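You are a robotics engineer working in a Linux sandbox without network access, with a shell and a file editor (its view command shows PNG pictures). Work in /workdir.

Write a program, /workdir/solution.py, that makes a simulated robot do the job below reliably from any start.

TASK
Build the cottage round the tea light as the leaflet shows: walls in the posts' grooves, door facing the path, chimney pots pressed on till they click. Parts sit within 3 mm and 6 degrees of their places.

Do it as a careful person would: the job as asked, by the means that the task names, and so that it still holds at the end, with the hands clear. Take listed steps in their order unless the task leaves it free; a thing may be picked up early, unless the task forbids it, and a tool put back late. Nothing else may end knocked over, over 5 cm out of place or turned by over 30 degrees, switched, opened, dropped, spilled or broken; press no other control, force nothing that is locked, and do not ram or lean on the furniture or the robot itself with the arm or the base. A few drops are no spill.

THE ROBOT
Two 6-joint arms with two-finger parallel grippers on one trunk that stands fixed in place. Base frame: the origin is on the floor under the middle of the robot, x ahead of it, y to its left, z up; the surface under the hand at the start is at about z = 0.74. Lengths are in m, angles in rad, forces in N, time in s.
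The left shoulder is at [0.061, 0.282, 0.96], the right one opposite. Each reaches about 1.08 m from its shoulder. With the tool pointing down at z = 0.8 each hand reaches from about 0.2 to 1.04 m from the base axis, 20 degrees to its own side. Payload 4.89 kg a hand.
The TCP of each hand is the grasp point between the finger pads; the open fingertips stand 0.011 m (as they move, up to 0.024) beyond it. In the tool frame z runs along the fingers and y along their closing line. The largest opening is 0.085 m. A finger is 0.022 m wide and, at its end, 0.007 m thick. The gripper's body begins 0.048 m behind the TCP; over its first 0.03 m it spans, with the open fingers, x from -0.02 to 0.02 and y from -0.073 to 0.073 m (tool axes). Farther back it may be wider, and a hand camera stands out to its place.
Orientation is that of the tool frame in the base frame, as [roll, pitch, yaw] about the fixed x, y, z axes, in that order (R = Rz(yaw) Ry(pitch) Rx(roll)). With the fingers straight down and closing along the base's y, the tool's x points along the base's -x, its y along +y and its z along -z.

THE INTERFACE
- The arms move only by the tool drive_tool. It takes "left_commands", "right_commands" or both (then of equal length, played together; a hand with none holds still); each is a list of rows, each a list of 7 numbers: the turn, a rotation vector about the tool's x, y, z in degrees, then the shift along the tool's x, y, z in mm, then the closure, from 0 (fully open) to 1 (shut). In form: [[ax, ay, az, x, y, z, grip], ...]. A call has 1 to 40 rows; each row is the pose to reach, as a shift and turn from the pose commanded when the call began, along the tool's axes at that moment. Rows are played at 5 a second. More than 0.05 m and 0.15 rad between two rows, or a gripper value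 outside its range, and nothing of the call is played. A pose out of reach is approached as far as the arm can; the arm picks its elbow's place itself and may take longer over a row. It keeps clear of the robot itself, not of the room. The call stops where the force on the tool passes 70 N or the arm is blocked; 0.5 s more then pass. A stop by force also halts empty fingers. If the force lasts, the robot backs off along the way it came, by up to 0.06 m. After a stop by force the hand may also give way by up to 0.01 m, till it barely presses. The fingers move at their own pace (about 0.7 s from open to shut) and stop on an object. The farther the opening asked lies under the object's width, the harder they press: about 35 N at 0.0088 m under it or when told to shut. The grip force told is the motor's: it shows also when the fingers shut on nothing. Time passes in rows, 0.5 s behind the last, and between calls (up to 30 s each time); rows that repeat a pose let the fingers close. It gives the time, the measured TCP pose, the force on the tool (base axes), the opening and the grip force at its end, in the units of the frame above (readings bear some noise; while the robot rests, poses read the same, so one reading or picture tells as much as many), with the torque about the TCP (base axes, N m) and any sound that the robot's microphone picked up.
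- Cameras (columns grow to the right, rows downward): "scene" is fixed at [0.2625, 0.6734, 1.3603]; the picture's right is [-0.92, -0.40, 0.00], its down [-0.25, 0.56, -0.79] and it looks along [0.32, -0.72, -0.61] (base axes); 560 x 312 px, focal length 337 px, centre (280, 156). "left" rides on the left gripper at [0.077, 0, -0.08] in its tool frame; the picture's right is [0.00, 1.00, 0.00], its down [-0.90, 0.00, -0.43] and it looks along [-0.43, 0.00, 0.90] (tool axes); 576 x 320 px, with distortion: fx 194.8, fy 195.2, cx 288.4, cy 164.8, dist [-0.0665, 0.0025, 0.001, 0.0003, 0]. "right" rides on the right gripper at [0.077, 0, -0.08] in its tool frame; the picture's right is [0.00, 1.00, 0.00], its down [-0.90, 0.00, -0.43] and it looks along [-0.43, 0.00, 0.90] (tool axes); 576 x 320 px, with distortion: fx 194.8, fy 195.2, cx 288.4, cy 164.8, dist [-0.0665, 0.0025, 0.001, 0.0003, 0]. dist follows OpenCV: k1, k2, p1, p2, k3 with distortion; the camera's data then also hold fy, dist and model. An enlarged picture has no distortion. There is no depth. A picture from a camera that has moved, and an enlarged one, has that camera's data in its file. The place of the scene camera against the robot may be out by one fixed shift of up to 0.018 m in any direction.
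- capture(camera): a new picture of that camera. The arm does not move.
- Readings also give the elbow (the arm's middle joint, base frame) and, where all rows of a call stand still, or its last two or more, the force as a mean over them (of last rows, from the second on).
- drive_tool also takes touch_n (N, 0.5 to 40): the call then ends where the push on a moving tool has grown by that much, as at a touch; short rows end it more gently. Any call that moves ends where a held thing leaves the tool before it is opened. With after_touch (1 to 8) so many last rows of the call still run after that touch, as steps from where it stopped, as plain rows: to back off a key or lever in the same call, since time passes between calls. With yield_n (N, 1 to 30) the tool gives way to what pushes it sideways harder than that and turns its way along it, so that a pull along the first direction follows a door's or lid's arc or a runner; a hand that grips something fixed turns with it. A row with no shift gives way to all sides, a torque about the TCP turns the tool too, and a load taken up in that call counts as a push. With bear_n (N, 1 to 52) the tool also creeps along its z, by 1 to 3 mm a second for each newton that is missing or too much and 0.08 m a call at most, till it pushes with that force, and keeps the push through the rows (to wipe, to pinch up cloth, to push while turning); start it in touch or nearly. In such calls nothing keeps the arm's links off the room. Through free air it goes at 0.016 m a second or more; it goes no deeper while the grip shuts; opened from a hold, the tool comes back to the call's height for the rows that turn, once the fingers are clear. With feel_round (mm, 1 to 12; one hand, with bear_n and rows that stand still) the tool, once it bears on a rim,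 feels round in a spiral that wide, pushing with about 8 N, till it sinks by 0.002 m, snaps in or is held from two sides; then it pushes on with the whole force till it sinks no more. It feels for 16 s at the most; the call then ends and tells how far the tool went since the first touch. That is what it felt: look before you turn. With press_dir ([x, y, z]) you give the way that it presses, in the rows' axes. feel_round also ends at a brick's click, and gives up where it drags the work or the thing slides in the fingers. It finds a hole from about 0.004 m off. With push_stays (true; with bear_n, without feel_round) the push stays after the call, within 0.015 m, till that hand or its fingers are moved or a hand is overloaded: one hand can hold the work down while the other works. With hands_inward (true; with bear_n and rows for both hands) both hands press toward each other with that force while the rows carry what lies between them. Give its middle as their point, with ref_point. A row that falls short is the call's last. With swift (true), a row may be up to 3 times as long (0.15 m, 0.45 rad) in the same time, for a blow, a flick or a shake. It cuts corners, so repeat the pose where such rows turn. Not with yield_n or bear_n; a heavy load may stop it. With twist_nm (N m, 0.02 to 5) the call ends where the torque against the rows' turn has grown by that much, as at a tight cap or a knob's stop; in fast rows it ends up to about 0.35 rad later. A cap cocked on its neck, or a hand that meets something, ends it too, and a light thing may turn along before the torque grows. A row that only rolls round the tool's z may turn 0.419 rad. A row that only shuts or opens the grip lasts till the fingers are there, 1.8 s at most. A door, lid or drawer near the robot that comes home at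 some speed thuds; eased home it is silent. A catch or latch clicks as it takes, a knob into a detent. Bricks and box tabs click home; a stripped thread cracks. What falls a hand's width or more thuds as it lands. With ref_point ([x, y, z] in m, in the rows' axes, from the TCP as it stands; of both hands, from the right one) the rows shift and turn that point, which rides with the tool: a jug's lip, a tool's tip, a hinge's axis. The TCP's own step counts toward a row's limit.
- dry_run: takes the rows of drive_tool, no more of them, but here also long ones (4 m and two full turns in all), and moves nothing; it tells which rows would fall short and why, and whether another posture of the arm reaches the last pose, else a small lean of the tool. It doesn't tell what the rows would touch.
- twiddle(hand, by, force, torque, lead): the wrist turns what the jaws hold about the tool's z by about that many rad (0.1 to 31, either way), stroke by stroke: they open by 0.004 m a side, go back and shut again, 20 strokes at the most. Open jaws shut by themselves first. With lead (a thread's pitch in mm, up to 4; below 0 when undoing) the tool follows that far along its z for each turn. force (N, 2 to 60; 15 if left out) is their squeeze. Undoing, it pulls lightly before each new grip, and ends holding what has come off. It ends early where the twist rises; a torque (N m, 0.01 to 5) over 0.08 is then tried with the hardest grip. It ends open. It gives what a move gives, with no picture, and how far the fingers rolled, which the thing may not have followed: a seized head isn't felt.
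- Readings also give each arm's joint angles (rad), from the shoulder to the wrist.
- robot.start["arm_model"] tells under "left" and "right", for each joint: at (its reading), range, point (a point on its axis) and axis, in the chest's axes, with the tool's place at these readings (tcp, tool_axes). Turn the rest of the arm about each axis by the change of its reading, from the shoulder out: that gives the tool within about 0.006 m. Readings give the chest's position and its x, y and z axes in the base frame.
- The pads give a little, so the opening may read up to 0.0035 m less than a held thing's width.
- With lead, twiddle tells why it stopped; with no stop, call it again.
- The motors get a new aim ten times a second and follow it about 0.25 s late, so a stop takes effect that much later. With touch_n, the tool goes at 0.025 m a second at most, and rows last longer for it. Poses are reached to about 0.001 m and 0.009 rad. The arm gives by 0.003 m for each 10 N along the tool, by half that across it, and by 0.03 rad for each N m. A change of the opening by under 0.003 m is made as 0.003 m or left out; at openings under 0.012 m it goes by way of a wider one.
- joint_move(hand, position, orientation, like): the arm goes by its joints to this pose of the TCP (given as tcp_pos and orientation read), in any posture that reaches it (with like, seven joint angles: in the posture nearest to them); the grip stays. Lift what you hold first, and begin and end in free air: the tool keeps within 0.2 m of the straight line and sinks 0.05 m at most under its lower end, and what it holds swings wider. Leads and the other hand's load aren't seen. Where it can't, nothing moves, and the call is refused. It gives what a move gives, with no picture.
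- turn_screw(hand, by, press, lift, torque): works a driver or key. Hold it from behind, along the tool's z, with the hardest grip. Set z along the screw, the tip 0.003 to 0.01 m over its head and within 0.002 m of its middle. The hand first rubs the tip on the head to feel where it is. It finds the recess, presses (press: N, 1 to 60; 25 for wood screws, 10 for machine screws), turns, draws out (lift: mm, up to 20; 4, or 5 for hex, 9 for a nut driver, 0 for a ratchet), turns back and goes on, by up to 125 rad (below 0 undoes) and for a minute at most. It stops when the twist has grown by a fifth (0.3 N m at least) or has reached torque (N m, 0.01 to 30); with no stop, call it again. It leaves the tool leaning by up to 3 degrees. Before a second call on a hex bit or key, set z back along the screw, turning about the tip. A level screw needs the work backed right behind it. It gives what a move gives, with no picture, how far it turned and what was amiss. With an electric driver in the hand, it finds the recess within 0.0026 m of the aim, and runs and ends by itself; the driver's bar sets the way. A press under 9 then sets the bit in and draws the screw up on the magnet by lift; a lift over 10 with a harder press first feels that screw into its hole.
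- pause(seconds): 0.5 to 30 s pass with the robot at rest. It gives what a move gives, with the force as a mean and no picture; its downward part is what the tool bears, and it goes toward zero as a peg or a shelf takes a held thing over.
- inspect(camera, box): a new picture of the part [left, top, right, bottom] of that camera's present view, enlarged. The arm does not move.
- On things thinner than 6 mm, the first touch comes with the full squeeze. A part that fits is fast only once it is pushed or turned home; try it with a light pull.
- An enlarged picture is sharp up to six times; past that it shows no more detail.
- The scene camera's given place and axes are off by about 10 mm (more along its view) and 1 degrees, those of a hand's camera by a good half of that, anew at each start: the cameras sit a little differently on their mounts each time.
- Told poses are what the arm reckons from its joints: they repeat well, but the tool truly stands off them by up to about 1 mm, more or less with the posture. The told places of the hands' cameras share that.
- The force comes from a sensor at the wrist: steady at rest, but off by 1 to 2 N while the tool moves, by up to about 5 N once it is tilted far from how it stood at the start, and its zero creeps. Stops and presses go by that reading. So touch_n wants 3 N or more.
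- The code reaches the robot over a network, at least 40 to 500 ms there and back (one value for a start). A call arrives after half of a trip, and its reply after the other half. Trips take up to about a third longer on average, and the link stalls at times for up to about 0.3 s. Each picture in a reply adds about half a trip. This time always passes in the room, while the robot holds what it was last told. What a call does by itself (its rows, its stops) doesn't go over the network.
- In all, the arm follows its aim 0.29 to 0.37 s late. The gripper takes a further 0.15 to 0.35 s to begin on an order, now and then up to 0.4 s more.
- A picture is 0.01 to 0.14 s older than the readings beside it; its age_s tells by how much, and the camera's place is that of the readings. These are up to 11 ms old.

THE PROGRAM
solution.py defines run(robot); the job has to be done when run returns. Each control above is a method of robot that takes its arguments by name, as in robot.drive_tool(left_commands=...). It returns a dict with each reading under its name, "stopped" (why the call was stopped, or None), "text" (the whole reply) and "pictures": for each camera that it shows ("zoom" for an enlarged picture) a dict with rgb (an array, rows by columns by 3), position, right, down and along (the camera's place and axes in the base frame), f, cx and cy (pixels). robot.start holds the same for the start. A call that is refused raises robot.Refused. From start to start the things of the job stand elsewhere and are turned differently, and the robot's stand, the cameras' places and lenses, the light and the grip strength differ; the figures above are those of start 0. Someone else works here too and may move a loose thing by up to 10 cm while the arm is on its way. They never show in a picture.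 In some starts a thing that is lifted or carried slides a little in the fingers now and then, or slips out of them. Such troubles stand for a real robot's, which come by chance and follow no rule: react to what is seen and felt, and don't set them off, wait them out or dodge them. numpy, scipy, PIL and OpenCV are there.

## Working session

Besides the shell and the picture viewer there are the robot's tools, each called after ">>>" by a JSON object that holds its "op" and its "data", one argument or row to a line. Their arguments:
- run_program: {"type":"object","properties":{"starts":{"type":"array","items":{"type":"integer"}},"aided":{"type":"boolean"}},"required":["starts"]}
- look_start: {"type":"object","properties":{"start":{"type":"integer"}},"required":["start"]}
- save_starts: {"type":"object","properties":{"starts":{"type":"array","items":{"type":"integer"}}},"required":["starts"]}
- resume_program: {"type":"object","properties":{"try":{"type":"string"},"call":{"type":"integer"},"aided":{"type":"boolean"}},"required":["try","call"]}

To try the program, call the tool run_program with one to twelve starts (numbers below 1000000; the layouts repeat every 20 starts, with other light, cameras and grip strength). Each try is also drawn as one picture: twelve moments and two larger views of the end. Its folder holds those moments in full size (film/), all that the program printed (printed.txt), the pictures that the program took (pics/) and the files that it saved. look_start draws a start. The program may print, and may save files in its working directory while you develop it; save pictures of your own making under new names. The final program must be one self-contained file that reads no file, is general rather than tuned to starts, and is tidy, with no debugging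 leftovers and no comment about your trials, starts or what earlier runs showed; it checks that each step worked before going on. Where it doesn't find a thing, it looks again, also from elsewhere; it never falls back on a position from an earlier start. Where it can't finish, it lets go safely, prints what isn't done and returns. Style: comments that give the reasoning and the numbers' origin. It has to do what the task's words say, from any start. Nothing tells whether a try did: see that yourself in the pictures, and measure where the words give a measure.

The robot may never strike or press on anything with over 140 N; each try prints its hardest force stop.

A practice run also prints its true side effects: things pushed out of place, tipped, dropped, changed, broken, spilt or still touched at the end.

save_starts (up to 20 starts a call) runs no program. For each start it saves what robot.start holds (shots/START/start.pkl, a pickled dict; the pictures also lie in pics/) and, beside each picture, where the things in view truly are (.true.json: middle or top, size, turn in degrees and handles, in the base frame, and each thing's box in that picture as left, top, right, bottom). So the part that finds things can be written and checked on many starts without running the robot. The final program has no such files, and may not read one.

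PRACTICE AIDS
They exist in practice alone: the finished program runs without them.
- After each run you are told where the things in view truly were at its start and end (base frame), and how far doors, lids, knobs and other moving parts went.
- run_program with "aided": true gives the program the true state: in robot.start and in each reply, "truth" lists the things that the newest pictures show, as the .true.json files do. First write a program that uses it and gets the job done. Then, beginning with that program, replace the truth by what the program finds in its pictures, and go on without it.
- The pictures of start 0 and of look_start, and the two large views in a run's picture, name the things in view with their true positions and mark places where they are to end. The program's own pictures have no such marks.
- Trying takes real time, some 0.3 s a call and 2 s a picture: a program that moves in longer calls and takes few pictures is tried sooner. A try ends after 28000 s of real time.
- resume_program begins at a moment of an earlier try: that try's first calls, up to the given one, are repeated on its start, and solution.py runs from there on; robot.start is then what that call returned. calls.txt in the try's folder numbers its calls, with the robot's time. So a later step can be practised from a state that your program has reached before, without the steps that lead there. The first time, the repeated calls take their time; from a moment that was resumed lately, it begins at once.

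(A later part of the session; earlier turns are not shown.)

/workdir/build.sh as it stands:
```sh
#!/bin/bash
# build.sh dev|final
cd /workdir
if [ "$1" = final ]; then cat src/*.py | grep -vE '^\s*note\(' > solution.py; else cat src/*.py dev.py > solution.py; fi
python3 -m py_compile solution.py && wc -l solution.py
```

```bash
cd /workdir && cat src/g_search.py src/h_grasp.py
```

```text
# ---------------------------------------------------------------- finding the base and the parts

SURE = 0.6  # share of a part's edges that a true fit finds; false ones stay under a half


def find_base(room):
    """Looks for the base from above, then has each arm take its own measure of it."""
    table_z = 0.74  # given; the pictures then correct it
    arm, base = room.right, None

    def overhead(arm, x, y):
        high = lifted(arm.aim, max(0.0, table_z + 0.38 - arm.aim[2, 3]))
        goal = shift(x, y, table_z + 0.38) @ DOWN
        arm.drive(blend(arm.aim, high, 0, ROW, TURN_ROW) + blend(high, goal, 0, ROW, TURN_ROW) + [goal])

    overhead(room.left, 0.45, 0.45)
    for x, y in ((0.62, -0.12), (0.5, -0.05), (0.72, -0.1), (0.55, -0.35), (0.6, 0.12)):
        overhead(arm, x, y)
        base = spot_base(arm.look([(x, y, table_z)], margin=1.0), table_z)
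        if base is not None:
            break
    else:
        raise Trouble("the cottage's base is nowhere to be seen")
    room.left.frame = room.right.frame = inverse(base)

    # Four views with the hand turned and pitched differently pin down the camera's mount.
    whole = BASE.corners
    for arm in (room.left, room.right):
        views = []
        for extra in (0, 20, -20):
            for yaw, lean, pitch in ((0, 42, -25), (70 * arm.sign, 15, 0), (0, 15, 20), (-80 * arm.sign, 15, 0)):
                room.travel(arm, view_pose(arm, np.zeros(3), yaw + extra, lean, 0.26, pitch))
                views.append(arm.look(whole, 25 * MM))
            try:
                calibrate(views)
                break
            except Trouble as trouble:
                if extra < 0:
                    raise trouble
                views = []
        if arm is room.left:
            room.right.frame = room.left.frame
            find_walls(room, arm)
    find_posts(room, room.right)


def corners_of(shape, poses):
    return np.vstack([carry(t, shape.corners) for t in poses])


def find_posts(room, arm):
    """Reads from the grooves in their tops how the posts in the rack are turned."""
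    places = [pose(at=np.array(p) * MM) for p in RACK]
    others = [(POST, t) for t in places]
    for pair in (places[:2], places[2:]):
        tops = [carry(t, (0, 0, POST_HIGH * MM)) for t in pair]
        view = room.observe(arm, tops, 8, 0.17, margin=30 * MM)
        for t in pair:
            near = room.things() + [other for other in others if other[1] is not t]
            fits = [fit_pose([view], POST, t @ turn("z", yaw), [1, 1, 0.5, 0, 0, 2], near)
                    for yaw in (0, 90, 180, 270)]
            best = max(fits, key=merit)
            note("post", best.pose, [round(merit(f)) for f in fits], best.support)
            room.parts.append(Part(CORNER_POST, best.pose if best.support > SURE else None))


def find_walls(room, arm):
    """Tells the walls in the slots apart by their length and by the door's or window's outline."""
    places = [pose(at=np.array(p) * MM) @ turn("z", 90) for p in SLOTS]
    found = []
    for pair in (places[:2], places[2:]):
        points = corners_of(PLAIN, pair)
        room.travel(arm, view_pose(arm, points.mean(0), 0, 32, 0.26))
        view = arm.look(points)
        for t in pair:
            near = FIXED + [(PLAIN, other) for other in places if other is not t]
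            fits = {kind: fit_pose([view], kind.shape, t, [3, 0.7, 0.5, 1, 0, 1], near) for kind in WALLS}
            kind = max(WALLS, key=lambda k: merit(fits[k]))
            note("wall", kind.name, fits[kind].pose, [round(merit(f)) for f in fits.values()], fits[kind].support)
            if fits[kind].support > SURE:
                found.append(Part(kind, fits[kind].pose))
    for kind in (PLAIN_WALL, WINDOW_WALL, WINDOW_WALL, DOOR_WALL):
        part = next((p for p in found if p.kind is kind and p not in room.parts), None)
        room.parts.append(part or Part(kind))


def alike(kind, a, b):
    """Whether two poses of a part are turned much the same, as far as one can tell."""
    flips = [np.eye(4), OVER] if kind in (PLAIN_WALL, WINDOW_WALL) else [np.eye(4)]
    return any(np.linalg.norm(vector_of(inverse(a) @ b @ flip @ turn("z", spin))) < 0.3
               for flip in flips for spin in kind.spins)


def study(room, arm, part, point):
    """Looks closely at a point from two sides or more; True if the part is there."""
    kind = part.kind
    reach = kind.shape.radius + 12 * MM
    points = point + 0.5 * kind.paint_radius * np.vstack([np.eye(3)[:2], -np.eye(3)[:2]])
    known, views = room.things(part), []
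    for left, lean in reversed(list(enumerate((25, 45, 38, 38, 10)))):
        views.append(room.observe(arm, points, lean, 0.19 + 0.7 * reach, views, [part], reach))
        if len(views) == 1:
            found, _ = patches(views[0], kind, known, point)
            if not found:
                return False
            continue
        fits = read_pose(kind, views, point, known)
        if not fits:
            views.pop()
            continue
        best = fits[0]
        rivals = [f for f in fits if not alike(kind, f.pose, best.pose)]
        note("study", kind.name, best.pose, best.support, [round(merit(f)) for f in [best] + rivals[:1]])
        # The fewer views are left to take, the less is asked of the fit.
        if best.support > SURE + 0.04 * left and not (left and rivals and merit(rivals[0]) > 0.7 * merit(best)):
            if part.last is not None:
                # A wall that looks the same either way up has toppled away from its foot.
                best = min((f for f in fits if f not in rivals and merit(f) > 0.8 * merit(best)),
                           key=lambda f: (np.linalg.norm(f.pose[:3, 3] - part.last) // 0.02, -merit(f)))
            part.pose = settled(kind, views, best, known).pose
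            return True
        if best.support < 0.45 and len(views) > 2:
            break
    return False


# Patches of the table that the camera takes in one by one: middle (mm) and the yaw to look along.
STATIONS = [((-150, -270), 0), ((40, -270), 0), ((-150, 230), 0), ((40, 230), 0),
            ((-40, 0), 60), ((-40, 0), -60), ((-40, -330), -60), ((-40, -330), 60),
            ((-40, 300), 60), ((-40, 300), -60), ((-330, -250), 0), ((-330, 250), 0)]


def search(room, wanted):
    """Looks over the table till all the wanted parts are found, first where they were last."""
    stations = [(np.array([*xy, BOARD_Z]) * MM, yaw) for xy, yaw in STATIONS]
    near = wanted[0].last
    if near is not None:
        near = np.r_[near[:2], ground(near)]
        stations = ([(near, yaw) for yaw in (0, 75, -75)]
                    + sorted(stations, key=lambda s: np.linalg.norm(s[0] - near)))
    for middle, yaw in stations:
        nearest = room.nearest_arm(middle)
        t = view_pose(nearest, middle, yaw, 12, 0.38)
        if t is None or not room.in_open(nearest, t, 20 * MM, vantage(nearest.twin)):
            continue
        room.travel(nearest, t)
        view = nearest.look(middle, 0.165)
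        for part in wanted:
            kind = part.kind
            for patch in patches(view, kind, room.things(), middle)[0][:4] if part.pose is None else ():
                point = view.at_height(centroid(patch), BOARD_Z * MM + min(kind.paint_middle[2], 0.025))
                whole = view.inside(np.argwhere(patch)[:, ::-1], 2).all() or kind.paint_radius > 0.04
                if whole and abs(point[1]) < 0.5 and point[0] < 0.2:
                    arm = room.nearest_arm(point)
                    try:
                        if study(room, arm, part, point):
                            break
                    except Trouble as trouble:
                        print(f"{trouble}; looking elsewhere")
        if all(part.pose is not None for part in wanted):
            return True
    return False


# ---------------------------------------------------------------- choosing a grasp

SNUG = 1.1 * MM  # least room for the fingertips over the ground and round the part
LET_GO = 10 * MM  # how much wider than the part the fingers open to leave it
HOVER = 11 * MM  # how far over its place a part is held to be lined up
RETREAT = 45 * MM
# Free places on the board (mm) where a part can be put down to be gripped anew.
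SPOTS = [(x, y) for y in (-240, 280, -320, 330) for x in (-60, 10, -105, 80)]


class Grasp:
    """Which arm takes a part how.

    grip is the part's pose in the tool frame; start and seat are the part's poses, turned about
    its axis to suit that grip; short is how far over the seat the fingers have to let go.
    """

    def __init__(self, arm, grip, width, opening, start, seat, short, cost):
        self.arm, self.grip, self.width, self.opening = arm, grip, width, opening
        self.start, self.seat, self.short, self.cost = start, seat, short, cost


def way_up(t):
    """The steepest direction in which open fingers at t slide off what is between them."""
    return unit(UP - t[:3, 1] * t[2, 1])


def approach_height(kind, start, t, opening):
    """How far over t the fingertips are well clear of the part's top."""
    return (carry(start, kind.shape.corners)[:, 2].max() + 12 * MM
            - carry(t, hand_shape(opening, True).corners)[:, 2].min())


def strain(arm, t):
    """How awkward the tool pose t is for the arm; None if it won't do at all."""
    posture = t[2, 2] < -0.34 and abs(t[2, 1]) < 0.75 and arm.posture(t)  # 70 and 49 degrees
    if not posture:
        return None
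    return (angle_between(t[:3, 2], -UP) / 25) ** 2 + 0.6 * (posture[1] / 120) ** 2 + 12 * abs(t[2, 1])


def crowding(room, arm, kind, at, t, gaps, height, things):
    """How tight it is for the hand at t, and on its way up, beside the part at at.

    An arm that has to stretch counts as tight too. None if it is too tight.
    """
    rival, least = vantage(arm.twin), 8 * MM
    loose = [thing for thing in things if thing[0] not in (PLATE, HOLDERS)]
    stops = [(t, gaps[0])] + [(pose(at=way_up(t) * h) @ t, gaps[1])
                              for h in np.linspace(0, height, 2 + int(height / 0.02))]
    for here, gap in stops:
        if (room.leeway(arm, here, gap, LOW, SNUG, rival=rival) < SNUG
                or hand_shape(max(gap, gaps[0] + 4 * MM)).clearance(here, [(kind.shape, at)], SNUG) < SNUG):
            return None
        least = room.leeway(arm, here, gap, loose, least, rival=rival, table=False)
        if least < 2 * MM:
            return None
    bend, roll, _ = arm.posture(stops[-1][0])
    if bend < 0.3 or abs(roll) > 162:
        return None
    return 4 * (1 - least / (8 * MM)) ** 2 + 8 * max(0, 0.6 - bend)


def choose_grasp(room, kind, start, seats, things, tried=()):
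    """The easiest way to take a part at start and put it on one of the seats, or None.

    Grasps like those that were tried in vain count as less easy.
    """
    starts = [levelled(kind, start) @ turn("z", spin) for spin in kind.spins]
    ends = [seat @ turn("z", spin) for seat in seats for spin in kind.spins]
    swings = 3 - np.einsum("aij,bij->ab", np.array(starts)[:, :3, :3], np.array(ends)[:, :3, :3])

    def strains(arm, hand, poses):
        return [(i, cost) for i, t in enumerate(poses) if (cost := strain(arm, t @ hand)) is not None]

    ways, options = [], []
    for arm, (hand, width, fee) in itertools.product(room.arms, kind.holds):
        fee += arm is not room.nearest_arm(start[:3, 3])
        places = strains(arm, hand, ends)
        for i, a in strains(arm, hand, starts) if places else ():
            a += sum(1.5 for old in tried if old.arm is arm and np.allclose(
                (old.start @ inverse(old.grip))[:3, :3], (starts[i] @ hand)[:3, :3], atol=0.3))
            options += [(fee + a + b + 0.2 * swings[i, j], len(ways), i, j) for j, b in places]
        ways.append((arm, hand, width))

    @functools.cache
    def at_pick(way, i):
        arm, hand, width = ways[way]
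        t, found = starts[i] @ hand, []
        for extra, fee in ((22 * MM, 0.0), (11 * MM, 1.0), (6 * MM, 2.5)):
            opening = min(width + extra, WIDEST)
            cost = crowding(room, arm, kind, starts[i], t, (width, opening),
                            approach_height(kind, starts[i], t, opening), things)
            if cost is not None:
                found.append((cost + fee + 0.1 * max(0, width - 0.07) / MM, opening))
                if cost < 1:
                    break
        return min(found, default=None)

    @functools.cache
    def at_place(way, j):
        arm, hand, width = ways[way]
        # Fingers on a wall's edges can't follow it between the posts; it slides the rest alone.
        for short in (0.0, 0.022, 0.028, 0.034) if kind in WALLS else (0.0,):
            end = lifted(ends[j], short)
            cost = crowding(room, arm, kind, end, end @ hand, (width, min(width + LET_GO, WIDEST)),
                            max(RETREAT, kind.entry + HOVER - short), things)
            if cost is not None and (cost < 1.5 or not short or short > 0.03):
                return cost + 40 * short, short
        return None

    best = None
    for cost, way, i, j in sorted(options):
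        if best and cost >= best.cost:
            break
        if at_pick(way, i) and at_place(way, j):
            (tight, opening), (tighter, short) = at_pick(way, i), at_place(way, j)
            if not best or cost + tight + tighter < best.cost:
                arm, hand, width = ways[way]
                best = Grasp(arm, inverse(hand), width, opening, starts[i], ends[j], short,
                             cost + tight + tighter)
    return best


def free_spots(room, kind, things):
    """The places on the board that have most room round them and are easy to reach, best first."""
    ball = Shape([drum((kind.shape.radius / MM, 1), (kind.shape.radius / MM, 40))])
    spots = [np.array([*xy, BOARD_Z]) * MM for xy in SPOTS]
    rooms = [ball.clearance(pose(at=spot), things, 0.05) for spot in spots]
    return [spots[i] for i in np.argsort(-np.round(rooms, 3), kind="stable") if rooms[i] > 3 * MM]


def choose_staging(room, part, seats, later, tried=()):
    """A grasp that lays the part on a free spot, from where it can go on to a seat; or None.

    later are the things that will stand round it by then.
    """
    kind, things, best = part.kind, room.things(part), None
    near = room.nearest_arm(part.pose[:3, 3])
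    spots = sorted(free_spots(room, kind, things + later), key=lambda spot: room.nearest_arm(spot) is not near)
    for spot in spots[:4]:
        for up, yaw in itertools.product(kind.ups, range(0, 360, 90)):
            rest = turn("z", yaw) @ pose(rot_onto(up, UP))
            rest = on_ground(kind, pose(at=spot - carry(rest, kind.shape.middle)) @ rest)
            if yaw and kind.round and up[2]:
                continue
            grasp = choose_grasp(room, kind, part.pose, [rest], things, tried)
            onward = grasp and (not best or grasp.cost < best.cost) and choose_grasp(room, kind, rest, seats, later)
            if onward:
                grasp.cost += onward.cost
                best = grasp if not best or grasp.cost < best.cost else best
        if best:
            break
    return best
```

```bash
cd /workdir && cat src/i_job.py dev.py ev.py nn.sh rp.py
```

```text
# ---------------------------------------------------------------- handling one part

def refit(views, shape, guess, spreads, others, axes, give=0.0):
    """Fits with the narrow spread, and with the wider ones too unless that fit is a very good one."""
    fits = []
    for spread in spreads:
        fits.append(fit_pose(views, shape, guess, spread, others, axes, give))
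        if fits[-1].support > 0.72:
            break
    return max(fits, key=lambda result: result.support)


def pick(room, part, grasp):
    """Takes the part, after a last look from just above it."""
    arm, kind, hand = grasp.arm, part.kind, inverse(grasp.grip)
    t = grasp.start @ hand
    height = approach_height(kind, grasp.start, t, grasp.opening)
    arm.set_gap(grasp.opening)
    room.travel(arm, pose(at=way_up(t) * height) @ t)

    view = arm.look(carry(grasp.start, kind.shape.corners))
    spin = 0.2 if kind.round and tilt(grasp.start) < 5 else 1
    seen = refit([view], kind.shape, grasp.start, [(d, d, 0.2 * d, 0.2 * d, 0.2 * d, spin * d) for d in (1.5, 3.5)],
                 room.things(part), level_axes(grasp.start, kind.shape))
    note("last look", kind.name, seen.x, seen.support)
    if seen.support < SURE - 0.07:
        raise Gone(f"the {kind.name} has moved")
    t = seen.pose @ hand
    arm.drive([arm.corrected(pose(at=way_up(t) * height) @ t)] * 2)
    if grasp.opening - grasp.width < 8 * MM:
        arm.settle(pose(at=way_up(t) * height) @ t, np.array([0, 0, finger_tip(grasp.opening)]))
    if arm.slide(t[:3, 3] - arm.tool[:3, 3], 5 * MM, touch_n=5):
        short = arm.tool[2, 3] - t[2, 3]
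        note("touched", short, arm.force)
        arm.slide(way_up(t) * (height if short > 3 * MM else 1 * MM), 10 * MM)
        if short > 3 * MM:
            raise Gone(f"the fingers met something on their way down to the {kind.name}")

    arm.set_gap(0.0)
    note("gripped", arm.gap, grasp.width, (inverse(t) @ arm.tool)[:3, 3], arm.force)
    if not max(grasp.width - 4 * MM, 2 * MM) < arm.gap < grasp.width + 2 * MM:
        arm.set_gap(grasp.opening)
        arm.slide(way_up(t) * height, 10 * MM)
        raise Gone(f"the fingers did not close on the {kind.name} as they should")
    arm.held, part.pose = (part, inverse(arm.tool) @ seen.pose), None
    arm.slide(UP * 25 * MM, 5 * MM)


def sight(room, arm, points, landmarks, others):
    """Pictures of the points from the working hand and from the idle one, both set on the landmarks."""
    views = [arm.look(points), arm.twin.look(points, 20 * MM)]
    for view in views:
        support = anchor(view, landmarks, others)
        note("anchor", view.mend[:3, 3], support)
    return views


def measure_grip(room, grasp, landmarks):
    """Finds how the part lies in the hand, as against the landmarks round its place; False if it can't."""
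    arm = grasp.arm
    part, grip = arm.held
    shape = part.kind.shape
    points = np.vstack([carry(arm.tool @ grip, shape.corners), grasp.seat[:3, 3] + UP * part.kind.entry])
    views = sight(room, arm, points, landmarks, room.things() + [(shape, arm.tool @ grip)])
    tool = views[0].tool
    # The pads fix the part across the closing line; along them it can slide and swing.
    seen = refit(views, shape, tool @ grip, [(d, 1.2, d, 0.7, 1.5 * d, 0.7) for d in (1.5, 4, 8)], room.things(),
                 tool @ shift(z=finger_tip(grasp.width) - 8 * MM), give=0.25)
    note("in hand", seen.x[:3], np.degrees(seen.x[3:6]), seen.support, seen.error[:3])
    if seen.support > SURE - 0.07:
        arm.held = (part, inverse(arm.tool) @ seen.pose)
    return seen.support > SURE - 0.07


# Where a part is tried, one after the other: along and across its seat (mm). Sockets and grooves
# have about 0.6 mm of play to each side.
TAPS = [(0, 0), (0, 0), (0, 0.8), (0, -0.8), (0.9, 0), (-0.9, 0), (0, 0), (0, 1.6), (0, -1.6)]


def push_home(room, grasp, landmarks):
    """Lines the held part up over its seat and slides it in, by feel."""
    arm, seat = grasp.arm, grasp.seat
    kind = arm.held[0].kind
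    foot = np.array([0, 0, kind.shape.corners[:, 2].min()])
    clear = kind.entry + HOVER

    def height():
        return (arm.tool @ arm.held[1])[2, 3] - seat[2, 3]

    def sink(to, step, touch_n):
        stopped = height() - to > 0.5 * MM and arm.slide(-UP * (height() - to), step, touch_n=touch_n)
        note("sink", to, height(), arm.force, arm.reply[arm.side + "_wrist_torque"], stopped)
        return not stopped

    room.travel(arm, lifted(seat, clear) @ inverse(arm.held[1]))
    for along, across in TAPS:
        if not measure_grip(room, grasp, landmarks):
            # Another stretch of background often helps.
            arm.slide(UP * 12 * MM, 6 * MM)
            if not measure_grip(room, grasp, landmarks):
                raise Trouble(f"the {kind.name} can't be made out in the hand")
        grip = arm.held[1]
        target = seat @ shift(along * MM, across * MM, kind.entry + 3 * MM) @ inverse(grip)
        if angle_between(target[:3, 2], arm.tool[:3, 2]) > 4:
            # It has swung in the fingers: right it up here, and measure again.
            room.go(arm, lifted(target, HOVER))
            continue
        arm.settle(target, carry(grip, foot))
        note("lined up", carry(inverse(seat) @ arm.tool @ grip, foot), np.degrees(vector_of(inverse(seat) @ arm.tool @ grip)))
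        # A gentle first touch, a quicker slide, and a gentle end on the seat.
        if sink(kind.entry - 4 * MM, 1 * MM, 3 if kind in WALLS else 5):
            if sink(max(4 * MM, grasp.short), 5 * MM, 8) and not grasp.short:
                sink(-3 * MM, 1 * MM, 5)
        # A pot stops 2 mm short, where its catch begins.
        if height() < grasp.short + (4.5 if kind is CHIMNEY_POT else 2.5) * MM:
            return
        arm.slide(UP * (clear - height()), 5 * MM)
    raise Trouble(f"the {kind.name} does not go into its place")


def let_go(arm):
    part, grip = arm.held
    part.pose, arm.held = arm.tool @ grip, None
    part.last = carry(part.pose, part.kind.shape.middle)
    arm.set_gap(min(arm.gap + LET_GO, WIDEST))
    arm.slide(way_up(arm.tool) * RETREAT, 10 * MM)


def set_down(room, arm, rest):
    """Lowers the held part at rest till it touches, and lets go. It has to be found anew."""
    part, grip = arm.held
    room.travel(arm, lifted(rest, 1.5 * HOVER) @ inverse(grip))
    arm.slide(-UP * 2.5 * HOVER, 3 * MM, touch_n=3.5)
    let_go(arm)
    room.rest(arm)
    part.pose = None


def put_away(room, arm):
    """Frees a hand: sets the part down on a free spot, or failing that straight below."""
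    part, grip = arm.held
    kind, t = part.kind, arm.tool @ grip
    middle = carry(t, kind.shape.middle)
    for spot in sorted(free_spots(room, kind, room.things())[:6], key=lambda spot: np.linalg.norm(spot - middle)):
        rest = pose(at=spot - middle) @ t
        rest = lifted(rest, spot[2] - carry(rest, kind.shape.corners)[:, 2].min())
        if room.leeway(arm, rest @ inverse(grip), arm.gap, room.things(), SNUG) >= SNUG:
            if room.route(arm, lifted(rest, 1.5 * HOVER) @ inverse(grip), 7 * MM):
                return set_down(room, arm, rest)
    arm.slide(-UP * (middle[2] - TABLE_Z * MM), 5 * MM, touch_n=3.5)
    let_go(arm)
    part.pose = None


def press_on(room, arm, part):
    """Presses a pot that stands on its stud home with the shut fingertips; True if it clicks.

    The catch takes some 20 N, which is about what the pads' grip on the pot can pass on.
    """
    top, clicks = carry(part.pose, (0, 0, POT_HIGH * MM)), arm.clicks
    arm.set_gap(0.0)
    down = arm.within_reach(pose(arm.aim[:3, :3], top + UP * 0.05), top)
    over = pose(at=top + UP * 9 * MM - lowest_point(down, 0.0)) @ down
    room.travel(arm, over)
    arm.drive([arm.corrected(over)] * 2)
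    for force in (32, 45):
        arm.slide(-UP * 12 * MM, 2 * MM, touch_n=5)
        note("on pot", lowest_point(arm.tool, 0.0) - top, arm.force)
        # The arm gives about 2 N for each millimetre.
        while arm.clicks == clicks and arm.force[2] < force and lowest_point(arm.tool, 0.0)[2] > top[2] - 4 * MM:
            if arm.slide(-UP * 4 * MM, 1 * MM):
                break
            note("press", lowest_point(arm.tool, 0.0) - top, arm.force, arm.reply.get("heard"))
        arm.slide(UP * (over[2, 3] - arm.aim[2, 3]), 5 * MM)
        if arm.clicks > clicks:
            break
    arm.slide(UP * 25 * MM, 10 * MM)
    arm.set_gap(WIDEST / 2)
    return arm.clicks > clicks


def confirm(room, arm, part, seat, landmarks):
    """Looks whether the part sits as it should, now that the fingers are off it."""
    shape = part.kind.shape
    part.pose = seat
    views = sight(room, arm, carry(seat, shape.corners), landmarks, room.things())
    seen = refit(views, shape, seat, [(d, d, 1.5 * d, d, d, 0 if part.kind.round else 2) for d in (1, 2)],
                 room.things(part), seat, give=0.3)
    note("sits", part.kind.name, seen.x[:3], np.degrees(seen.x[3:6]), seen.support)
    # The task allows 3 mm and 6 degrees; the rest is left for the error of this look.
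    if (seen.support < SURE - 0.1 or np.linalg.norm(seen.x[:3]) > 2.6 * MM
            or np.linalg.norm(seen.x[3:6]) > np.radians(4.5)):
        raise Gone(f"the {part.kind.name} does not seem to sit in its place")
    part.pose = seat @ pose(rot_of([0, 0, seen.x[5]]), (*seen.x[:2], 0))


def in_place(kind, t, seat):
    """Whether a part at t has been let go, or has fallen, into its seat. A pot may be yet to press."""
    off = carry(t, kind.shape.middle) - carry(seat, kind.shape.middle)
    turns = [np.linalg.norm(vector_of(inverse(t) @ seat @ turn("z", spin))) for spin in kind.spins]
    return (np.linalg.norm(off) < (4.5 if kind is CHIMNEY_POT else 2.6) * MM
            and (tilt(t) if kind.round else np.degrees(min(turns))) < 4.5)


def find(room, part):
    if part.pose is None and not search(room, [part]):
        raise Trouble(f"the {part.kind.name} is nowhere to be seen")
    part.last = carry(part.pose, part.kind.shape.middle)


def stage(room, part, seats, later, tried=()):
    """Moves a part to a free spot from where it can be taken to its seat; False if there's no way."""
    grasp = choose_staging(room, part, seats, later, tried)
    if grasp:
        note("stage", part.kind.name, grasp.arm.side, grasp.cost, grasp.opening, grasp.seat)
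        pick(room, part, grasp)
        set_down(room, grasp.arm, grasp.seat)
    return bool(grasp)


def make_way(room, part, seat, landmarks, tried):
    """For a part that can't go straight to its seat: grips it anew, or clears what is in the way."""
    kind, things = part.kind, room.things(part)
    if kind is CORNER_POST:
        # The socket is square, so the post can wait in it with its grooves turned the wrong way.
        grasp = choose_grasp(room, kind, part.pose, [seat @ turn("z", a) for a in SQUARE], things, tried)
        if grasp:
            return carry_out(room, part, grasp, landmarks)
    if stage(room, part, [seat], things, tried):
        return None
    loose = [p for p in room.parts if p.kind.round and not p.seated and p is not part and p.pose is not None]
    for other in sorted(loose, key=lambda p: np.linalg.norm(p.pose[:3, 3] - part.last))[:2]:
        if np.linalg.norm(other.pose[:3, 3] - part.last) < 0.13 and stage(room, other, [other.pose], things):
            return find(room, other)
    raise Trouble(f"the {kind.name} lies where the hands can't take it")


def carry_out(room, part, grasp, landmarks):
    note("grasp", part.kind.name, grasp.arm.side, grasp.cost, grasp.opening, grasp.short, np.degrees(vector_of(grasp.start @ inverse(grasp.grip) @ DOWN)), np.degrees(vector_of(grasp.seat @ inverse(grasp.grip) @ DOWN)))
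    pick(room, part, grasp)
    push_home(room, grasp, landmarks)
    let_go(grasp.arm)
    if part.kind is CHIMNEY_POT:
        part.pose = grasp.seat
    else:
        confirm(room, grasp.arm, part, grasp.seat, landmarks)


def put(room, part, seat, landmarks):
    """Gets a part into its seat, finding it anew whenever it has moved or fallen."""
    kind, tried, arm = part.kind, [], None
    clicks = sum(a.clicks for a in room.arms)
    for _ in range(9):
        if part.pose is None:
            find(room, part)
        try:
            if not in_place(kind, part.pose, seat):
                find(room, part)
                grasp = choose_grasp(room, kind, part.pose, [seat], room.things(part), tried)
                if not grasp:
                    make_way(room, part, seat, landmarks, tried)
                    continue
                arm = grasp.arm
                tried.append(grasp)
                carry_out(room, part, grasp, landmarks)
            if kind is CHIMNEY_POT:
                arm = arm or room.right
                if sum(a.clicks for a in room.arms) == clicks and not press_on(room, arm, part):
                    raise Gone("the chimney pot has not clicked")
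                confirm(room, arm, part, seat, landmarks)
            part.seated = True
            return
        except Trouble as trouble:
            print(f"{trouble}; trying again")
            for hand in room.arms:
                if hand.held:
                    try:
                        put_away(room, hand)
                    except Gone as dropped:
                        print(dropped)
            if isinstance(trouble, Gone):
                part.pose = None
    raise Trouble(f"the {kind.name} could not be put in its place")


# ---------------------------------------------------------------- the job

def measure_posts(room, arm, posts):
    """Each post has a little play in its socket, and the walls' grooves have less."""
    tops = np.array([carry(post.pose, (0, 0, POST_HIGH * MM)) for post in posts])
    view = room.observe(arm, tops, 5, 0.18, but=posts, margin=22 * MM)
    anchor(view, [(POST, post.pose) for post in posts], room.things())
    for post in posts:
        seen = fit_pose([view], POST, post.pose, [0.4, 0.4, 0, 0, 0, 2], room.things(post))
        note("post", seen.pose, seen.support)
        if seen.support > SURE:
            post.pose = seen.pose


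def between(a, b):
    """The seat of a wall: midway between the grooves that posts at a and b turn to each other."""
    ends = [min(carry(p, [(6.5 * MM, 0, 0), (0, 6.5 * MM, 0)]),
                key=lambda groove: np.linalg.norm(groove - q[:3, 3])) for p, q in ((a, b), (b, a))]
    along = ends[1] - ends[0]
    return pose(at=np.mean(ends, 0)) @ turn("z", np.degrees(np.arctan2(along[1], along[0])))


# The leaflet's order: tea light; posts with their grooves inwards; plain wall at the back, window
# walls at the sides, door wall facing the path; roof; chimney pots; fir tree.
POST_SEATS = [shift(x * MM, y * MM) @ turn("z", yaw) for (x, y), yaw in zip(SOCKETS, (180, 90, -90, 0))]
WALL_POSTS = ((0, 1), (1, 3), (0, 2), (2, 3))
ROOF_SEAT = pose(at=HOUSE)
POT_SEATS = [shift(x * MM, 0, RIDGE_TOP * MM) for x in (STUD_X, -STUD_X)]  # on the roof
TREE_SEAT = shift(*np.array(TREE_SOCKET) * MM)


def clear_site(room, parts, seats):
    """Moves aside those of the last parts that the finished cottage would shut in."""
    cottage = [(ROOF, ROOF_SEAT)] + [(POST, t) for t in POST_SEATS]
    cottage += [(PLAIN, between(POST_SEATS[a], POST_SEATS[b])) for a, b in WALL_POSTS]
    for part, seat in zip(parts, seats):
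        if part.pose is not None and np.linalg.norm(part.pose[:2, 3] - HOUSE[:2]) < 0.16:
            later = FIXED + cottage + [(p.kind.shape, p.pose) for p in parts if p is not part and p.pose is not None]
            grasp = choose_grasp(room, part.kind, part.pose, [seat], later)
            if not grasp or grasp.cost > 5 + 7 * (tilt(part.pose) > 45):
                try:
                    stage(room, part, [seat], later)
                    find(room, part)
                except Gone as trouble:
                    print(trouble)
                    part.pose = None
                    search(room, [part])


def build(room):
    find_base(room)
    light, roof, tree = Part(TEA_LIGHT), Part(COTTAGE_ROOF), Part(FIR_TREE)
    pots = [Part(CHIMNEY_POT), Part(CHIMNEY_POT)]
    room.parts += [roof, light, *pots, tree]
    search(room, [part for part in room.parts if part.pose is None])
    clear_site(room, [*pots, tree], [ROOF_SEAT @ t for t in POT_SEATS] + [TREE_SEAT])
    base = [(BASE, HERE)]

    put(room, light, shift(HOUSE_X * MM), base)

    # The far posts go in first, so that no hand has to reach over the near ones.
    posts = [part for part in room.parts if part.kind is CORNER_POST][::-1]
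    for post, seat in zip(posts, POST_SEATS):
        put(room, post, seat, base)

    walls = [part for part in room.parts if part.kind in WALLS]
    for wall, pair in zip(walls, WALL_POSTS):
        measure_posts(room, room.left, posts)
        put(room, wall, between(*[posts[i].pose for i in pair]), [(POST, posts[i].pose) for i in pair])

    put(room, roof, ROOF_SEAT, base + [(POST, post.pose) for post in posts])
    for pot, seat in zip(pots, POT_SEATS[::int(np.sign(roof.pose[0, 0]))]):
        put(room, pot, roof.pose @ seat, [(ROOF, roof.pose)])
    put(room, tree, TREE_SEAT, base)


def run(robot):
    room = Room(robot)
    try:
        build(room)
        print("The cottage is built.")
    except (Trouble, robot.Refused) as trouble:
        left = ", ".join(part.kind.name for part in room.parts if not part.seated) or "all parts"
        print(f"Not finished: {trouble}. Not in place: {left}.")
    for arm in room.arms:
        try:
            if arm.held:
                put_away(room, arm)
            room.rest(arm)
        except (Trouble, robot.Refused) as trouble:
            print(f"The {arm.side} hand could not be drawn back: {trouble}.")


# ======== development hooks (never in the final program) ========
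import pickle as _pk, time as _time, traceback as _tb
_REC = [None]
_NOTES = []
def _fmt(a):
    if isinstance(a, np.ndarray) and a.shape == (4, 4):
        return f"<{np.round(a[:3, 3] * 1000, 1).tolist()} yaw {heading(a):.1f} tilt {tilt(a):.1f}>"
    if isinstance(a, np.ndarray):
        return str(np.round(a * 1000, 2).tolist()) + 'm' if 0 < np.abs(a).max() < 0.02 else str(np.round(a, 2).tolist())
    if isinstance(a, (float, np.floating)):
        return f"{a * 1000:.1f}m" if abs(a) < 0.1 else f"{a:.2f}"
    return str(a)
def note(*args):
    r = _REC[0]
    _NOTES.append((f"[{r.n} {r.t:.0f}s] " if r else "") + " ".join(_fmt(a) for a in args))
    if r is None: print(_NOTES[-1])
class Recorder:
    def __init__(s, robot):
        s._r = robot; s.start = robot.start; s.Refused = robot.Refused; s.log = []; s.n = 0; s.t = 0
        s._note('start', {}, robot.start)
    def _note(s, name, kw, r):
        q = dict(r); s.t = r.get('t', s.t)
        if 'pictures' in q:
            q['pictures'] = {c: {**p, 'rgb': cv2.imencode('.png', p['rgb'])[1]} for c, p in r['pictures'].items()}
        s.log.append((name, kw, q))
    def __getattr__(s, name):
        def call(**kw):
            r = getattr(s._r, name)(**kw); s.n += 1
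            s._note(name, kw, r)
            if r.get('heard'): note('HEARD', r['heard'])
            return r
        return call
_run = run
_ROOM = []
_init = Room.__init__
def _init2(self, robot):
    _init(self, robot); _ROOM[:] = [self]
Room.__init__ = _init2
_print = print
def print(*a):
    if _REC[0]: note("PRINT", *a)
    _print(*a)
def run(robot):
    _REC[0] = Recorder(robot)
    try:
        _run(_REC[0])
    except Exception:
        note(_tb.format_exc()); _print(_tb.format_exc()[-700:])
    finally:
        _pk.dump({a.side: dict(mount=a.mount, frame=a.frame, grey=a.grey) for a in _ROOM[0].arms}, open('cal.pkl', 'wb'))
        _pk.dump(_REC[0].log, open('log.pkl', 'wb')); open('notes.txt', 'w').write("\n".join(_NOTES) + "\n")
        _print('calls', _REC[0].n, 't', round(_REC[0].t), 'cpu', round(_time.process_time()))
"""ev.py RUN: events (jumps of things away from the hands, slips), per start, from aided logs"""
import sys,glob,pickle,numpy as np,re
for d in sorted(glob.glob(f'/workdir/runs/{int(sys.argv[1]):03d}_*'),key=lambda s:int(s.split('start')[1])):
    log=pickle.load(open(d+'/log.pkl','rb')); notes=open(d+'/notes.txt').read().split('\n')
    print('==',d.split('_')[-1],'calls',len(log))
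    for l in notes:
        if 'PRINT' in l or 'thud' in l or 'Error' in l: print('  ',l[:170])
        m=re.search(r'in hand \[(.*?)\]m \[(.*?)\]',l)
        if m and (np.abs(eval(m.group(1))).max()>2.6 or np.abs(eval(m.group(2))).max()>2): print('  ',l[:110])
        m=re.search(r'last look (.*?) \[(.*?)\]m? (.*)',l)
        if m and (float(m.group(3).rstrip('m'))<0.62): print('  ',l[:120])
    print('   tries',[sum('lined up' in l for l in blk.split('\n')) for blk in '\n'.join(notes).split('] grasp ')[1:]])
#!/bin/bash
# nn.sh RUN START [lines]  : the tail of the notes, shortened
sed -e 's/stopped in row \([0-9]*\) ([a-z]* hand): the force on the tool changed.*/TOUCH\1/' -e 's/; the commanded pose.*//' runs/$(printf %03d $1)_start$2/notes.txt | cut -c1-190 | tail -${3:-30}
"""replays a run's log through the present src; replay(run, upto) -> room, {function name: locals} at the stop"""
from off import *
import traceback
class Stop(BaseException): pass
class Replay:
    class Refused(Exception): pass
    def __init__(s,log,upto): s.log=log; s.start=log[0][2]; s.n=0; s.upto=upto
    def __getattr__(s,name):
        def call(**kw):
            s.n+=1
            if s.n>=len(s.log) or s.n>s.upto: raise Stop()
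            if s.log[s.n][0]!=name: print('diverged at',s.n); raise Stop()
            return s.log[s.n][2]
        return call
import off
NOTES=[]
off.note=note=lambda *a: NOTES.append(a)
def replay(run,upto=10**9,old=True):
    import types
    from mv import rundir
    ns=off.__dict__
    if old:
        ns={'note':note}; exec(open(rundir(run)+'/solution.py').read().split('# ======== development hooks')[0],ns)
    robot=Replay(loadlog(run),upto); room=ns['Room'](robot); fr={}
    try: ns['build'](room)
    except (Stop,ns['Trouble']) as e:
        print('stopped at',robot.n,repr(e)); tb=e.__traceback__
        while tb: fr[tb.tb_frame.f_code.co_name]=dict(tb.tb_frame.f_locals); tb=tb.tb_next
    return room,fr,ns
def P(t): return f"<{np.round(t[:3,3]*1000,1).tolist()} yaw {heading(t):.1f} tilt {tilt(t):.1f}>"
```

```bash
cd /workdir && ./build.sh dev && df -h /workdir | tail -1 && du -sh runs
```

```text
2046 solution.py
/dev/vda        252G  2.3G   79G   3% /
814M	runs
```

>>> {"op": "run_program", "data": {
  "starts": [4,7,8,9],
  "aided": true
}}

```text
start 4: the program ran to its end; ended at 537 s after 350 calls; force stops 0; side effects: none; picture: runs/013_start4/film.png
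truly, at the start (base frame, m): battery tea light middle [0.769, -0.316, 0.769], turned 109.0 degrees; grooved corner post middle [0.53, -0.18, 0.796], turned -90.0 degrees; grooved corner post middle [0.588, -0.18, 0.796], turned 0.0 degrees; grooved corner post middle [0.646, -0.18, 0.796], turned -180.0 degrees; grooved corner post middle [0.704, -0.18, 0.796], turned -90.0 degrees; plain wall middle [0.665, 0.118, 0.788], turned -90.0 degrees; window wall middle [0.51, 0.118, 0.788], turned -90.0 degrees; window wall middle [0.73, 0.118, 0.788], turned -90.0 degrees; door wall middle [0.585, 0.118, 0.788], turned -90.0 degrees; cottage roof middle [0.694, 0.296, 0.787], turned 78.0 degrees; fir tree middle [0.69, -0.362, 0.786], turned 30.0 degrees; chimney pot middle [0.676, -0.223, 0.762], turned 65.0 degrees; chimney pot middle [0.487, -0.266, 0.762], turned 11.0 degrees; blue plug middle [0.556, -0.579, 0.747], turned -1.0 degrees; cottage base middle [0.62, -0.04, 0.761], turned -90.0 degrees; cottage project board middle [0.62, -0.04, 0.751], turned -90.0 degrees
truly, at the end (base frame, m): battery tea light middle [0.645, -0.039, 0.784], turned 118.0 degrees; grooved corner post middle [0.607, -0.086, 0.799], turned -1.0 degrees; grooved corner post middle [0.607, 0.006, 0.799], turned -90.0 degrees; grooved corner post middle [0.683, -0.085, 0.799], turned 90.0 degrees; grooved corner post middle [0.683, 0.006, 0.799], turned -180.0 degrees; plain wall middle [0.683, -0.039, 0.803], turned -90.0 degrees; window wall middle [0.645, -0.085, 0.803], turned 0.0 degrees; window wall middle [0.646, 0.006, 0.803], turned 1.0 degrees; door wall middle [0.607, -0.04, 0.803], turned -90.0 degrees; cottage roof middle [0.646, -0.04, 0.871], turned 90.0 degrees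; fir tree middle [0.551, -0.086, 0.791], turned 61.0 degrees; chimney pot middle [0.602, -0.04, 0.909], turned 81.0 degrees; chimney pot middle [0.69, -0.04, 0.909], turned 10.0 degrees; cottage base middle [0.619, -0.04, 0.761], turned -90.0 degrees; cottage project board middle [0.62, -0.04, 0.751], turned -90.0 degrees; red plug middle [0.496, -0.569, 0.747], turned -1.0 degrees
The cottage is built.
calls 350 t 537 cpu 39

start 7: the program ran to its end; ended at 716 s after 394 calls; force stops 0; side effects: none; picture: runs/013_start7/film.png
truly, at the start (base frame, m): battery tea light middle [0.739, -0.236, 0.769], turned -76.0 degrees; grooved corner post middle [0.73, -0.18, 0.796], turned -90.0 degrees; grooved corner post middle [0.788, -0.18, 0.796], turned 0.0 degrees; grooved corner post middle [0.846, -0.18, 0.796], turned -180.0 degrees; grooved corner post middle [0.904, -0.18, 0.796], turned -90.0 degrees; plain wall middle [0.865, 0.118, 0.788], turned -90.0 degrees; window wall middle [0.71, 0.118, 0.788], turned -90.0 degrees; window wall middle [0.93, 0.118, 0.788], turned -90.0 degrees; door wall middle [0.785, 0.118, 0.788], turned -90.0 degrees; cottage roof middle [0.778, 0.289, 0.787], turned 140.0 degrees; fir tree middle [0.742, -0.31, 0.786], turned -50.0 degrees; chimney pot middle [0.65, -0.275, 0.751], turned -8.0 degrees; chimney pot middle [0.67, -0.314, 0.762], turned 140.0 degrees; red plug middle [0.696, -0.568, 0.747], turned -1.0 degrees; cottage base middle [0.82, -0.04, 0.761], turned -90.0 degrees; cottage project board middle [0.82, -0.04, 0.751], turned -90.0 degrees
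truly, at the end (base frame, m): battery tea light middle [0.845, -0.039, 0.784], turned -87.0 degrees; grooved corner post middle [0.808, -0.085, 0.799], turned 0.0 degrees; grooved corner post middle [0.808, 0.007, 0.799], turned -90.0 degrees; grooved corner post middle [0.884, -0.085, 0.799], turned 89.0 degrees; grooved corner post middle [0.884, 0.007, 0.799], turned -180.0 degrees; plain wall middle [0.884, -0.039, 0.803], turned -90.0 degrees; window wall middle [0.846, -0.085, 0.803], turned 0.0 degrees; window wall middle [0.847, 0.007, 0.803], turned 0.0 degrees; door wall middle [0.808, -0.039, 0.803], turned -90.0 degrees; cottage roof middle [0.847, -0.04, 0.872], turned 90.0 degrees; fir tree middle [0.742, -0.31, 0.786], turned -50.0 degrees; chimney pot middle [0.892, -0.04, 0.91], turned 7.0 degrees; chimney pot middle [0.67, -0.314, 0.762], turned 140.0 degrees; cottage base middle [0.819, -0.039, 0.761], turned -90.0 degrees; cottage project board middle [0.82, -0.04, 0.751], turned -90.0 degrees; folded blue t-shirt middle [0.78, 0.501, 0.771], turned -89.0 degrees
the post slipped out of the fingers; trying again
the chimney pot has not clicked; trying again
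Not finished: the chimney pot is nowhere to be seen. Not in place: chimney pot, chimney pot, fir tree.
calls 394 t 716 cpu 67

start 8: the program ran to its end; ended at 800 s after 390 calls; force stops 0; side effects: none; picture: runs/013_start8/film.png
truly, at the start (base frame, m): battery tea light middle [0.616, -0.162, 0.769], turned 135.0 degrees; grooved corner post middle [0.63, -0.08, 0.796], turned -90.0 degrees; grooved corner post middle [0.688, -0.08, 0.796], turned 0.0 degrees; grooved corner post middle [0.746, -0.08, 0.796], turned -180.0 degrees; grooved corner post middle [0.804, -0.08, 0.796], turned -90.0 degrees; plain wall middle [0.765, 0.218, 0.788], turned -90.0 degrees; window wall middle [0.61, 0.218, 0.788], turned -90.0 degrees; window wall middle [0.83, 0.218, 0.788], turned -90.0 degrees; door wall middle [0.685, 0.218, 0.788], turned -90.0 degrees; cottage roof middle [0.762, 0.367, 0.787], turned 28.0 degrees; fir tree middle [0.828, -0.148, 0.786], turned 40.0 degrees; chimney pot middle [0.519, -0.14, 0.751], turned -99.0 degrees; chimney pot middle [0.638, -0.335, 0.751], turned -97.0 degrees; folded blue t-shirt middle [0.68, 0.6, 0.771], turned -89.0 degrees; folded blue t-shirt middle [0.69, 0.604, 0.75], turned -91.0 degrees; cottage base middle [0.72, 0.06, 0.761], turned -90.0 degrees
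truly, at the end (base frame, m): battery tea light middle [0.746, 0.061, 0.784], turned 141.0 degrees; grooved corner post middle [0.707, 0.015, 0.799], turned 0.0 degrees; grooved corner post middle [0.707, 0.107, 0.799], turned -92.0 degrees; grooved corner post middle [0.783, 0.015, 0.799], turned 89.0 degrees; grooved corner post middle [0.783, 0.106, 0.799], turned 180.0 degrees; plain wall middle [0.783, 0.061, 0.803], turned -90.0 degrees; window wall middle [0.745, 0.015, 0.803], turned 0.0 degrees; window wall middle [0.745, 0.106, 0.803], turned 0.0 degrees; door wall middle [0.707, 0.061, 0.803], turned -90.0 degrees; cottage roof middle [0.745, 0.06, 0.872], turned 90.0 degrees; fir tree middle [0.731, -0.11, 0.762], turned 109.0 degrees; chimney pot middle [0.789, 0.06, 0.909], turned -98.0 degrees; chimney pot middle [0.701, 0.06, 0.909], turned -127.0 degrees; cottage base middle [0.719, 0.061, 0.761], turned -90.0 degrees; cottage project board middle [0.72, 0.06, 0.751], turned -90.0 degrees; red plug middle [0.596, -0.469, 0.747], turned -1.0 degrees
the roof slipped out of the fingers; trying again
the roof slipped out of the fingers; trying again
the fir tree slipped out of the fingers; trying again
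the fir tree lies where the hands can't take it; trying again
the fir tree lies where the hands can't take it; trying again
the fir tree lies where the hands can't take it; trying again
the fir tree lies where the hands can't take it; trying again
the fir tree lies where the hands can't take it; trying again
the fir tree lies where the hands can't take it; trying again
the fir tree lies where the hands can't take it; trying again
the fir tree lies where the hands can't take it; trying again
Not finished: the fir tree could not be put in its place. Not in place: fir tree.
calls 390 t 800 cpu 86

start 9: the program ran to its end; ended at 627 s after 388 calls; force stops 0; side effects: none; picture: runs/013_start9/film.png
truly, at the start (base frame, m): battery tea light middle [0.824, -0.391, 0.769], turned -70.0 degrees; grooved corner post middle [0.63, -0.23, 0.796], turned -90.0 degrees; grooved corner post middle [0.688, -0.23, 0.796], turned 0.0 degrees; grooved corner post middle [0.746, -0.23, 0.796], turned -180.0 degrees; grooved corner post middle [0.804, -0.23, 0.796], turned -90.0 degrees; plain wall middle [0.765, 0.068, 0.788], turned -90.0 degrees; window wall middle [0.61, 0.068, 0.788], turned -90.0 degrees; window wall middle [0.83, 0.068, 0.788], turned -90.0 degrees; door wall middle [0.685, 0.068, 0.788], turned -90.0 degrees; cottage roof middle [0.651, 0.238, 0.787], turned 36.0 degrees; fir tree middle [0.575, -0.184, 0.786], turned 138.0 degrees; chimney pot middle [0.54, -0.244, 0.749], turned -91.0 degrees; chimney pot middle [0.685, -0.424, 0.762], turned -145.0 degrees; red plug middle [0.596, -0.619, 0.747], turned -1.0 degrees; blue plug middle [0.656, -0.628, 0.747], turned -1.0 degrees; cottage base middle [0.72, -0.09, 0.761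], turned -90.0 degrees
truly, at the end (base frame, m): battery tea light middle [0.745, -0.09, 0.784], turned -64.0 degrees; grooved corner post middle [0.707, -0.135, 0.799], turned 0.0 degrees; grooved corner post middle [0.707, -0.043, 0.799], turned -90.0 degrees; grooved corner post middle [0.783, -0.136, 0.799], turned 90.0 degrees; grooved corner post middle [0.783, -0.044, 0.799], turned 180.0 degrees; plain wall middle [0.783, -0.09, 0.803], turned -90.0 degrees; window wall middle [0.746, -0.135, 0.803], turned 0.0 degrees; window wall middle [0.746, -0.044, 0.803], turned 0.0 degrees; door wall middle [0.707, -0.089, 0.803], turned -90.0 degrees; cottage roof middle [0.745, -0.089, 0.871], turned 90.0 degrees; fir tree middle [0.651, -0.136, 0.791], turned 131.0 degrees; chimney pot middle [0.789, -0.089, 0.909], turned 164.0 degrees; chimney pot middle [0.701, -0.089, 0.909], turned -146.0 degrees; cottage base middle [0.719, -0.09, 0.761], turned -90.0 degrees; cottage project board middle [0.72, -0.09, 0.751], turned -90.0 degrees; folded blue t-shirt middle [0.68, 0.451, 0.771], turned -89.0 degrees
the window wall does not seem to sit in its place; trying again
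The cottage is built.
calls 388 t 627 cpu 51
```

```bash
cd /workdir && python3 ev.py 13; ./nn.sh 13 7 40
```

```text
== start4 calls 351
   [336 517s] in hand [-0.67, 0.6, 0.43]m [0.41, 3.82, -0.12] 0.72 [0.13, 0.07, 0.17]m
   [348 532s] PRINT The cottage is built.
   tries [1, 1, 1, 1, 1, 1, 1, 1, 1, 1, 1, 1, 1]
== start7 calls 395
   [147 255s] PRINT the post slipped out of the fingers; trying again
   [338 605s] PRINT the chimney pot has not clicked; trying again
   [393 713s] PRINT Not finished: the chimney pot is nowhere to be seen. Not in place: chimney pot, chimney pot, fir tree.
   tries [1, 1, 1, 1, 0, 1, 1, 1, 1, 1, 1, 1]
== start8 calls 391
   [263 513s] PRINT the roof slipped out of the fingers; trying again
   [279 549s] PRINT the roof slipped out of the fingers; trying again
   [382 755s] PRINT the fir tree slipped out of the fingers; trying again
   [388 764s] PRINT the fir tree lies where the hands can't take it; trying again
   [388 764s] PRINT the fir tree lies where the hands can't take it; trying again
   [388 764s] PRINT the fir tree lies where the hands can't take it; trying again
   [388 764s] PRINT the fir tree lies where the hands can't take it; trying again
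   [388 764s] PRINT the fir tree lies where the hands can't take it; trying again
   [388 764s] PRINT the fir tree lies where the hands can't take it; trying again
   [388 764s] PRINT the fir tree lies where the hands can't take it; trying again
   [388 764s] PRINT the fir tree lies where the hands can't take it; trying again
   [388 764s] PRINT Not finished: the fir tree could not be put in its place. Not in place: fir tree.
   tries [1, 1, 1, 1, 1, 1, 1, 1, 1, 0, 0, 1, 1, 1, 0]
== start9 calls 389
   [104 182s] in hand [-0.22, 0.8, 3.1]m [-0.04, -0.92, -0.37] 0.74 [0.13, 0.03, 0.16]m
   [190 308s] last look window wall [0.08, 0.75, 0.03, 0.05, 4.87, 1.11]m 0.61
   [219 355s] in hand [-0.61, 0.2, 7.49]m [-0.02, 0.59, 0.08] 0.68 [0.19, 0.05, 0.27]m
   [231 374s] PRINT the window wall does not seem to sit in its place; trying again
   [311 515s] in hand [-1.31, 0.65, 0.7]m [-1.51, -2.27, -1.16] 0.82 [0.07, 0.07, 0.1]m
   [374 606s] in hand [-0.74, 0.28, 0.91]m [1.4, 3.64, -0.4] 0.66 [0.14, 0.06, 0.2]m
   [386 622s] PRINT The cottage is built.
   tries [1, 1, 1, 1, 1, 1, 1, 1, 1, 1, 1, 1, 1]
[283 511s] last look roof [-0.46, -0.59, 0.38, 4.78, -3.17, 1.5]m 0.85
[286 516s] gripped 14.1m 14.0m [0.91, -0.16, -0.45]m [-0.1, 0.4, 0.3]
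[290 522s] anchor [0.21, -0.87, -0.13]m 0.93
[290 522s] anchor [-0.48, -2.4, 0.68]m 0.90
[290 522s] in hand [0.53, 0.64, -0.18]m [0.16, 0.05, 0.3] 0.79 [0.06, 0.04, 0.17]m
[291 524s] lined up [-0.07, 0.05, 5.27]m [-0.04, -0.18, -0.24]
[292 527s] sink 2.0m 1.9m [0.1, -0.2, -0.1] [0.01, 0.04, 0.02] None
[292 527s] sink 4.0m 1.9m [0.1, -0.2, -0.1] [0.01, 0.04, 0.02] False
[293 529s] sink -3.0m 0.3m [0.0, -0.1, 1.4] [0.0, 0.04, 0.01] TOUCH5
[297 532s] anchor [-0.06, -0.8, -0.38]m 0.91
[297 532s] anchor [-0.52, -2.51, 0.99]m 0.83
[297 532s] sits roof [-0.43, -0.23, 0.3]m [0.09, 0.0, -0.14] 0.81
[297 532s] grasp chimney pot right 2.04 40.0m 0.0m [-1.83, -13.92, -14.94] [-0.02, -14.0, -0.14]
[302 545s] last look chimney pot [0.15, 0.1, -0.1, -0.65, -6.77, -0.0]m 0.75
[305 550s] gripped 17.9m 18.0m [-0.04, 0.13, 0.48]m [0.2, -0.3, 0.1]
[309 555s] anchor [0.28, -0.62, -0.98]m 0.82
[309 555s] anchor [-0.57, -0.47, 0.71]m 0.86
[309 555s] in hand [-0.01, 1.67, -0.06]m [-0.03, -0.03, -0.01] 0.68 [0.11, 0.03, 0.14]m
[310 557s] lined up [-0.16, -0.09, 13.48]m [-0.2, -0.02, 0.05]
[311 559s] sink 7.0m 7.2m [0.2, -0.5, 1.1] [0.06, 0.0, -0.02] None
[312 560s] sink 4.0m 4.4m [0.5, -1.0, 0.5] [0.13, 0.02, 0.01] None
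[313 563s] sink -3.0m 0.8m [0.1, 0.6, 1.3] [-0.06, -0.05, -0.05] TOUCH7
[319 572s] on pot [-1.64, 0.02, 3.41]m [0.9, 0.6, 2.1]
[320 574s] press [-2.09, 0.12, 2.81]m [-0.0, 0.2, 7.5] None
[321 576s] press [-2.04, 0.44, 2.31]m [-0.4, -0.0, 13.3] None
[322 577s] press [-1.84, 0.74, 1.61]m [-0.3, -0.1, 17.4] None
[323 579s] press [-1.36, 0.74, 1.41]m [-0.2, -0.4, 23.6] None
[324 581s] press [-1.31, 0.59, 1.31]m [-0.2, 0.6, 29.3] None
[325 582s] press [-1.44, 0.79, 1.21]m [0.2, -0.9, 35.4] None
[327 586s] on pot [-1.41, 0.32, 3.51]m [0.4, -0.5, 1.9]
[328 588s] press [-0.99, 0.72, 2.31]m [-0.5, -0.4, 6.6] None
[329 590s] press [-0.54, 0.74, 2.01]m [0.1, -0.2, 12.6] None
[330 591s] press [-0.46, 0.84, 1.81]m [-0.3, -0.0, 19.0] None
[331 593s] press [-0.41, 0.97, 1.51]m [-0.8, -0.4, 23.4] None
[332 595s] press [-0.31, 1.09, 1.31]m [-0.7, -0.6, 30.1] None
[333 596s] press [0.11, 0.74, 1.31]m [-1.1, 0.5, 36.2] None
[334 598s] press [0.01, 0.74, 1.21]m [-1.1, 0.2, 42.3] None
[335 600s] press [0.51, 0.79, 1.21]m [-1.4, -0.0, 49.7] None
[338 605s] PRINT the chimney pot has not clicked; trying again
[393 713s] PRINT Not finished: the chimney pot is nowhere to be seen. Not in place: chimney pot, chimney pot, fir tree.
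```

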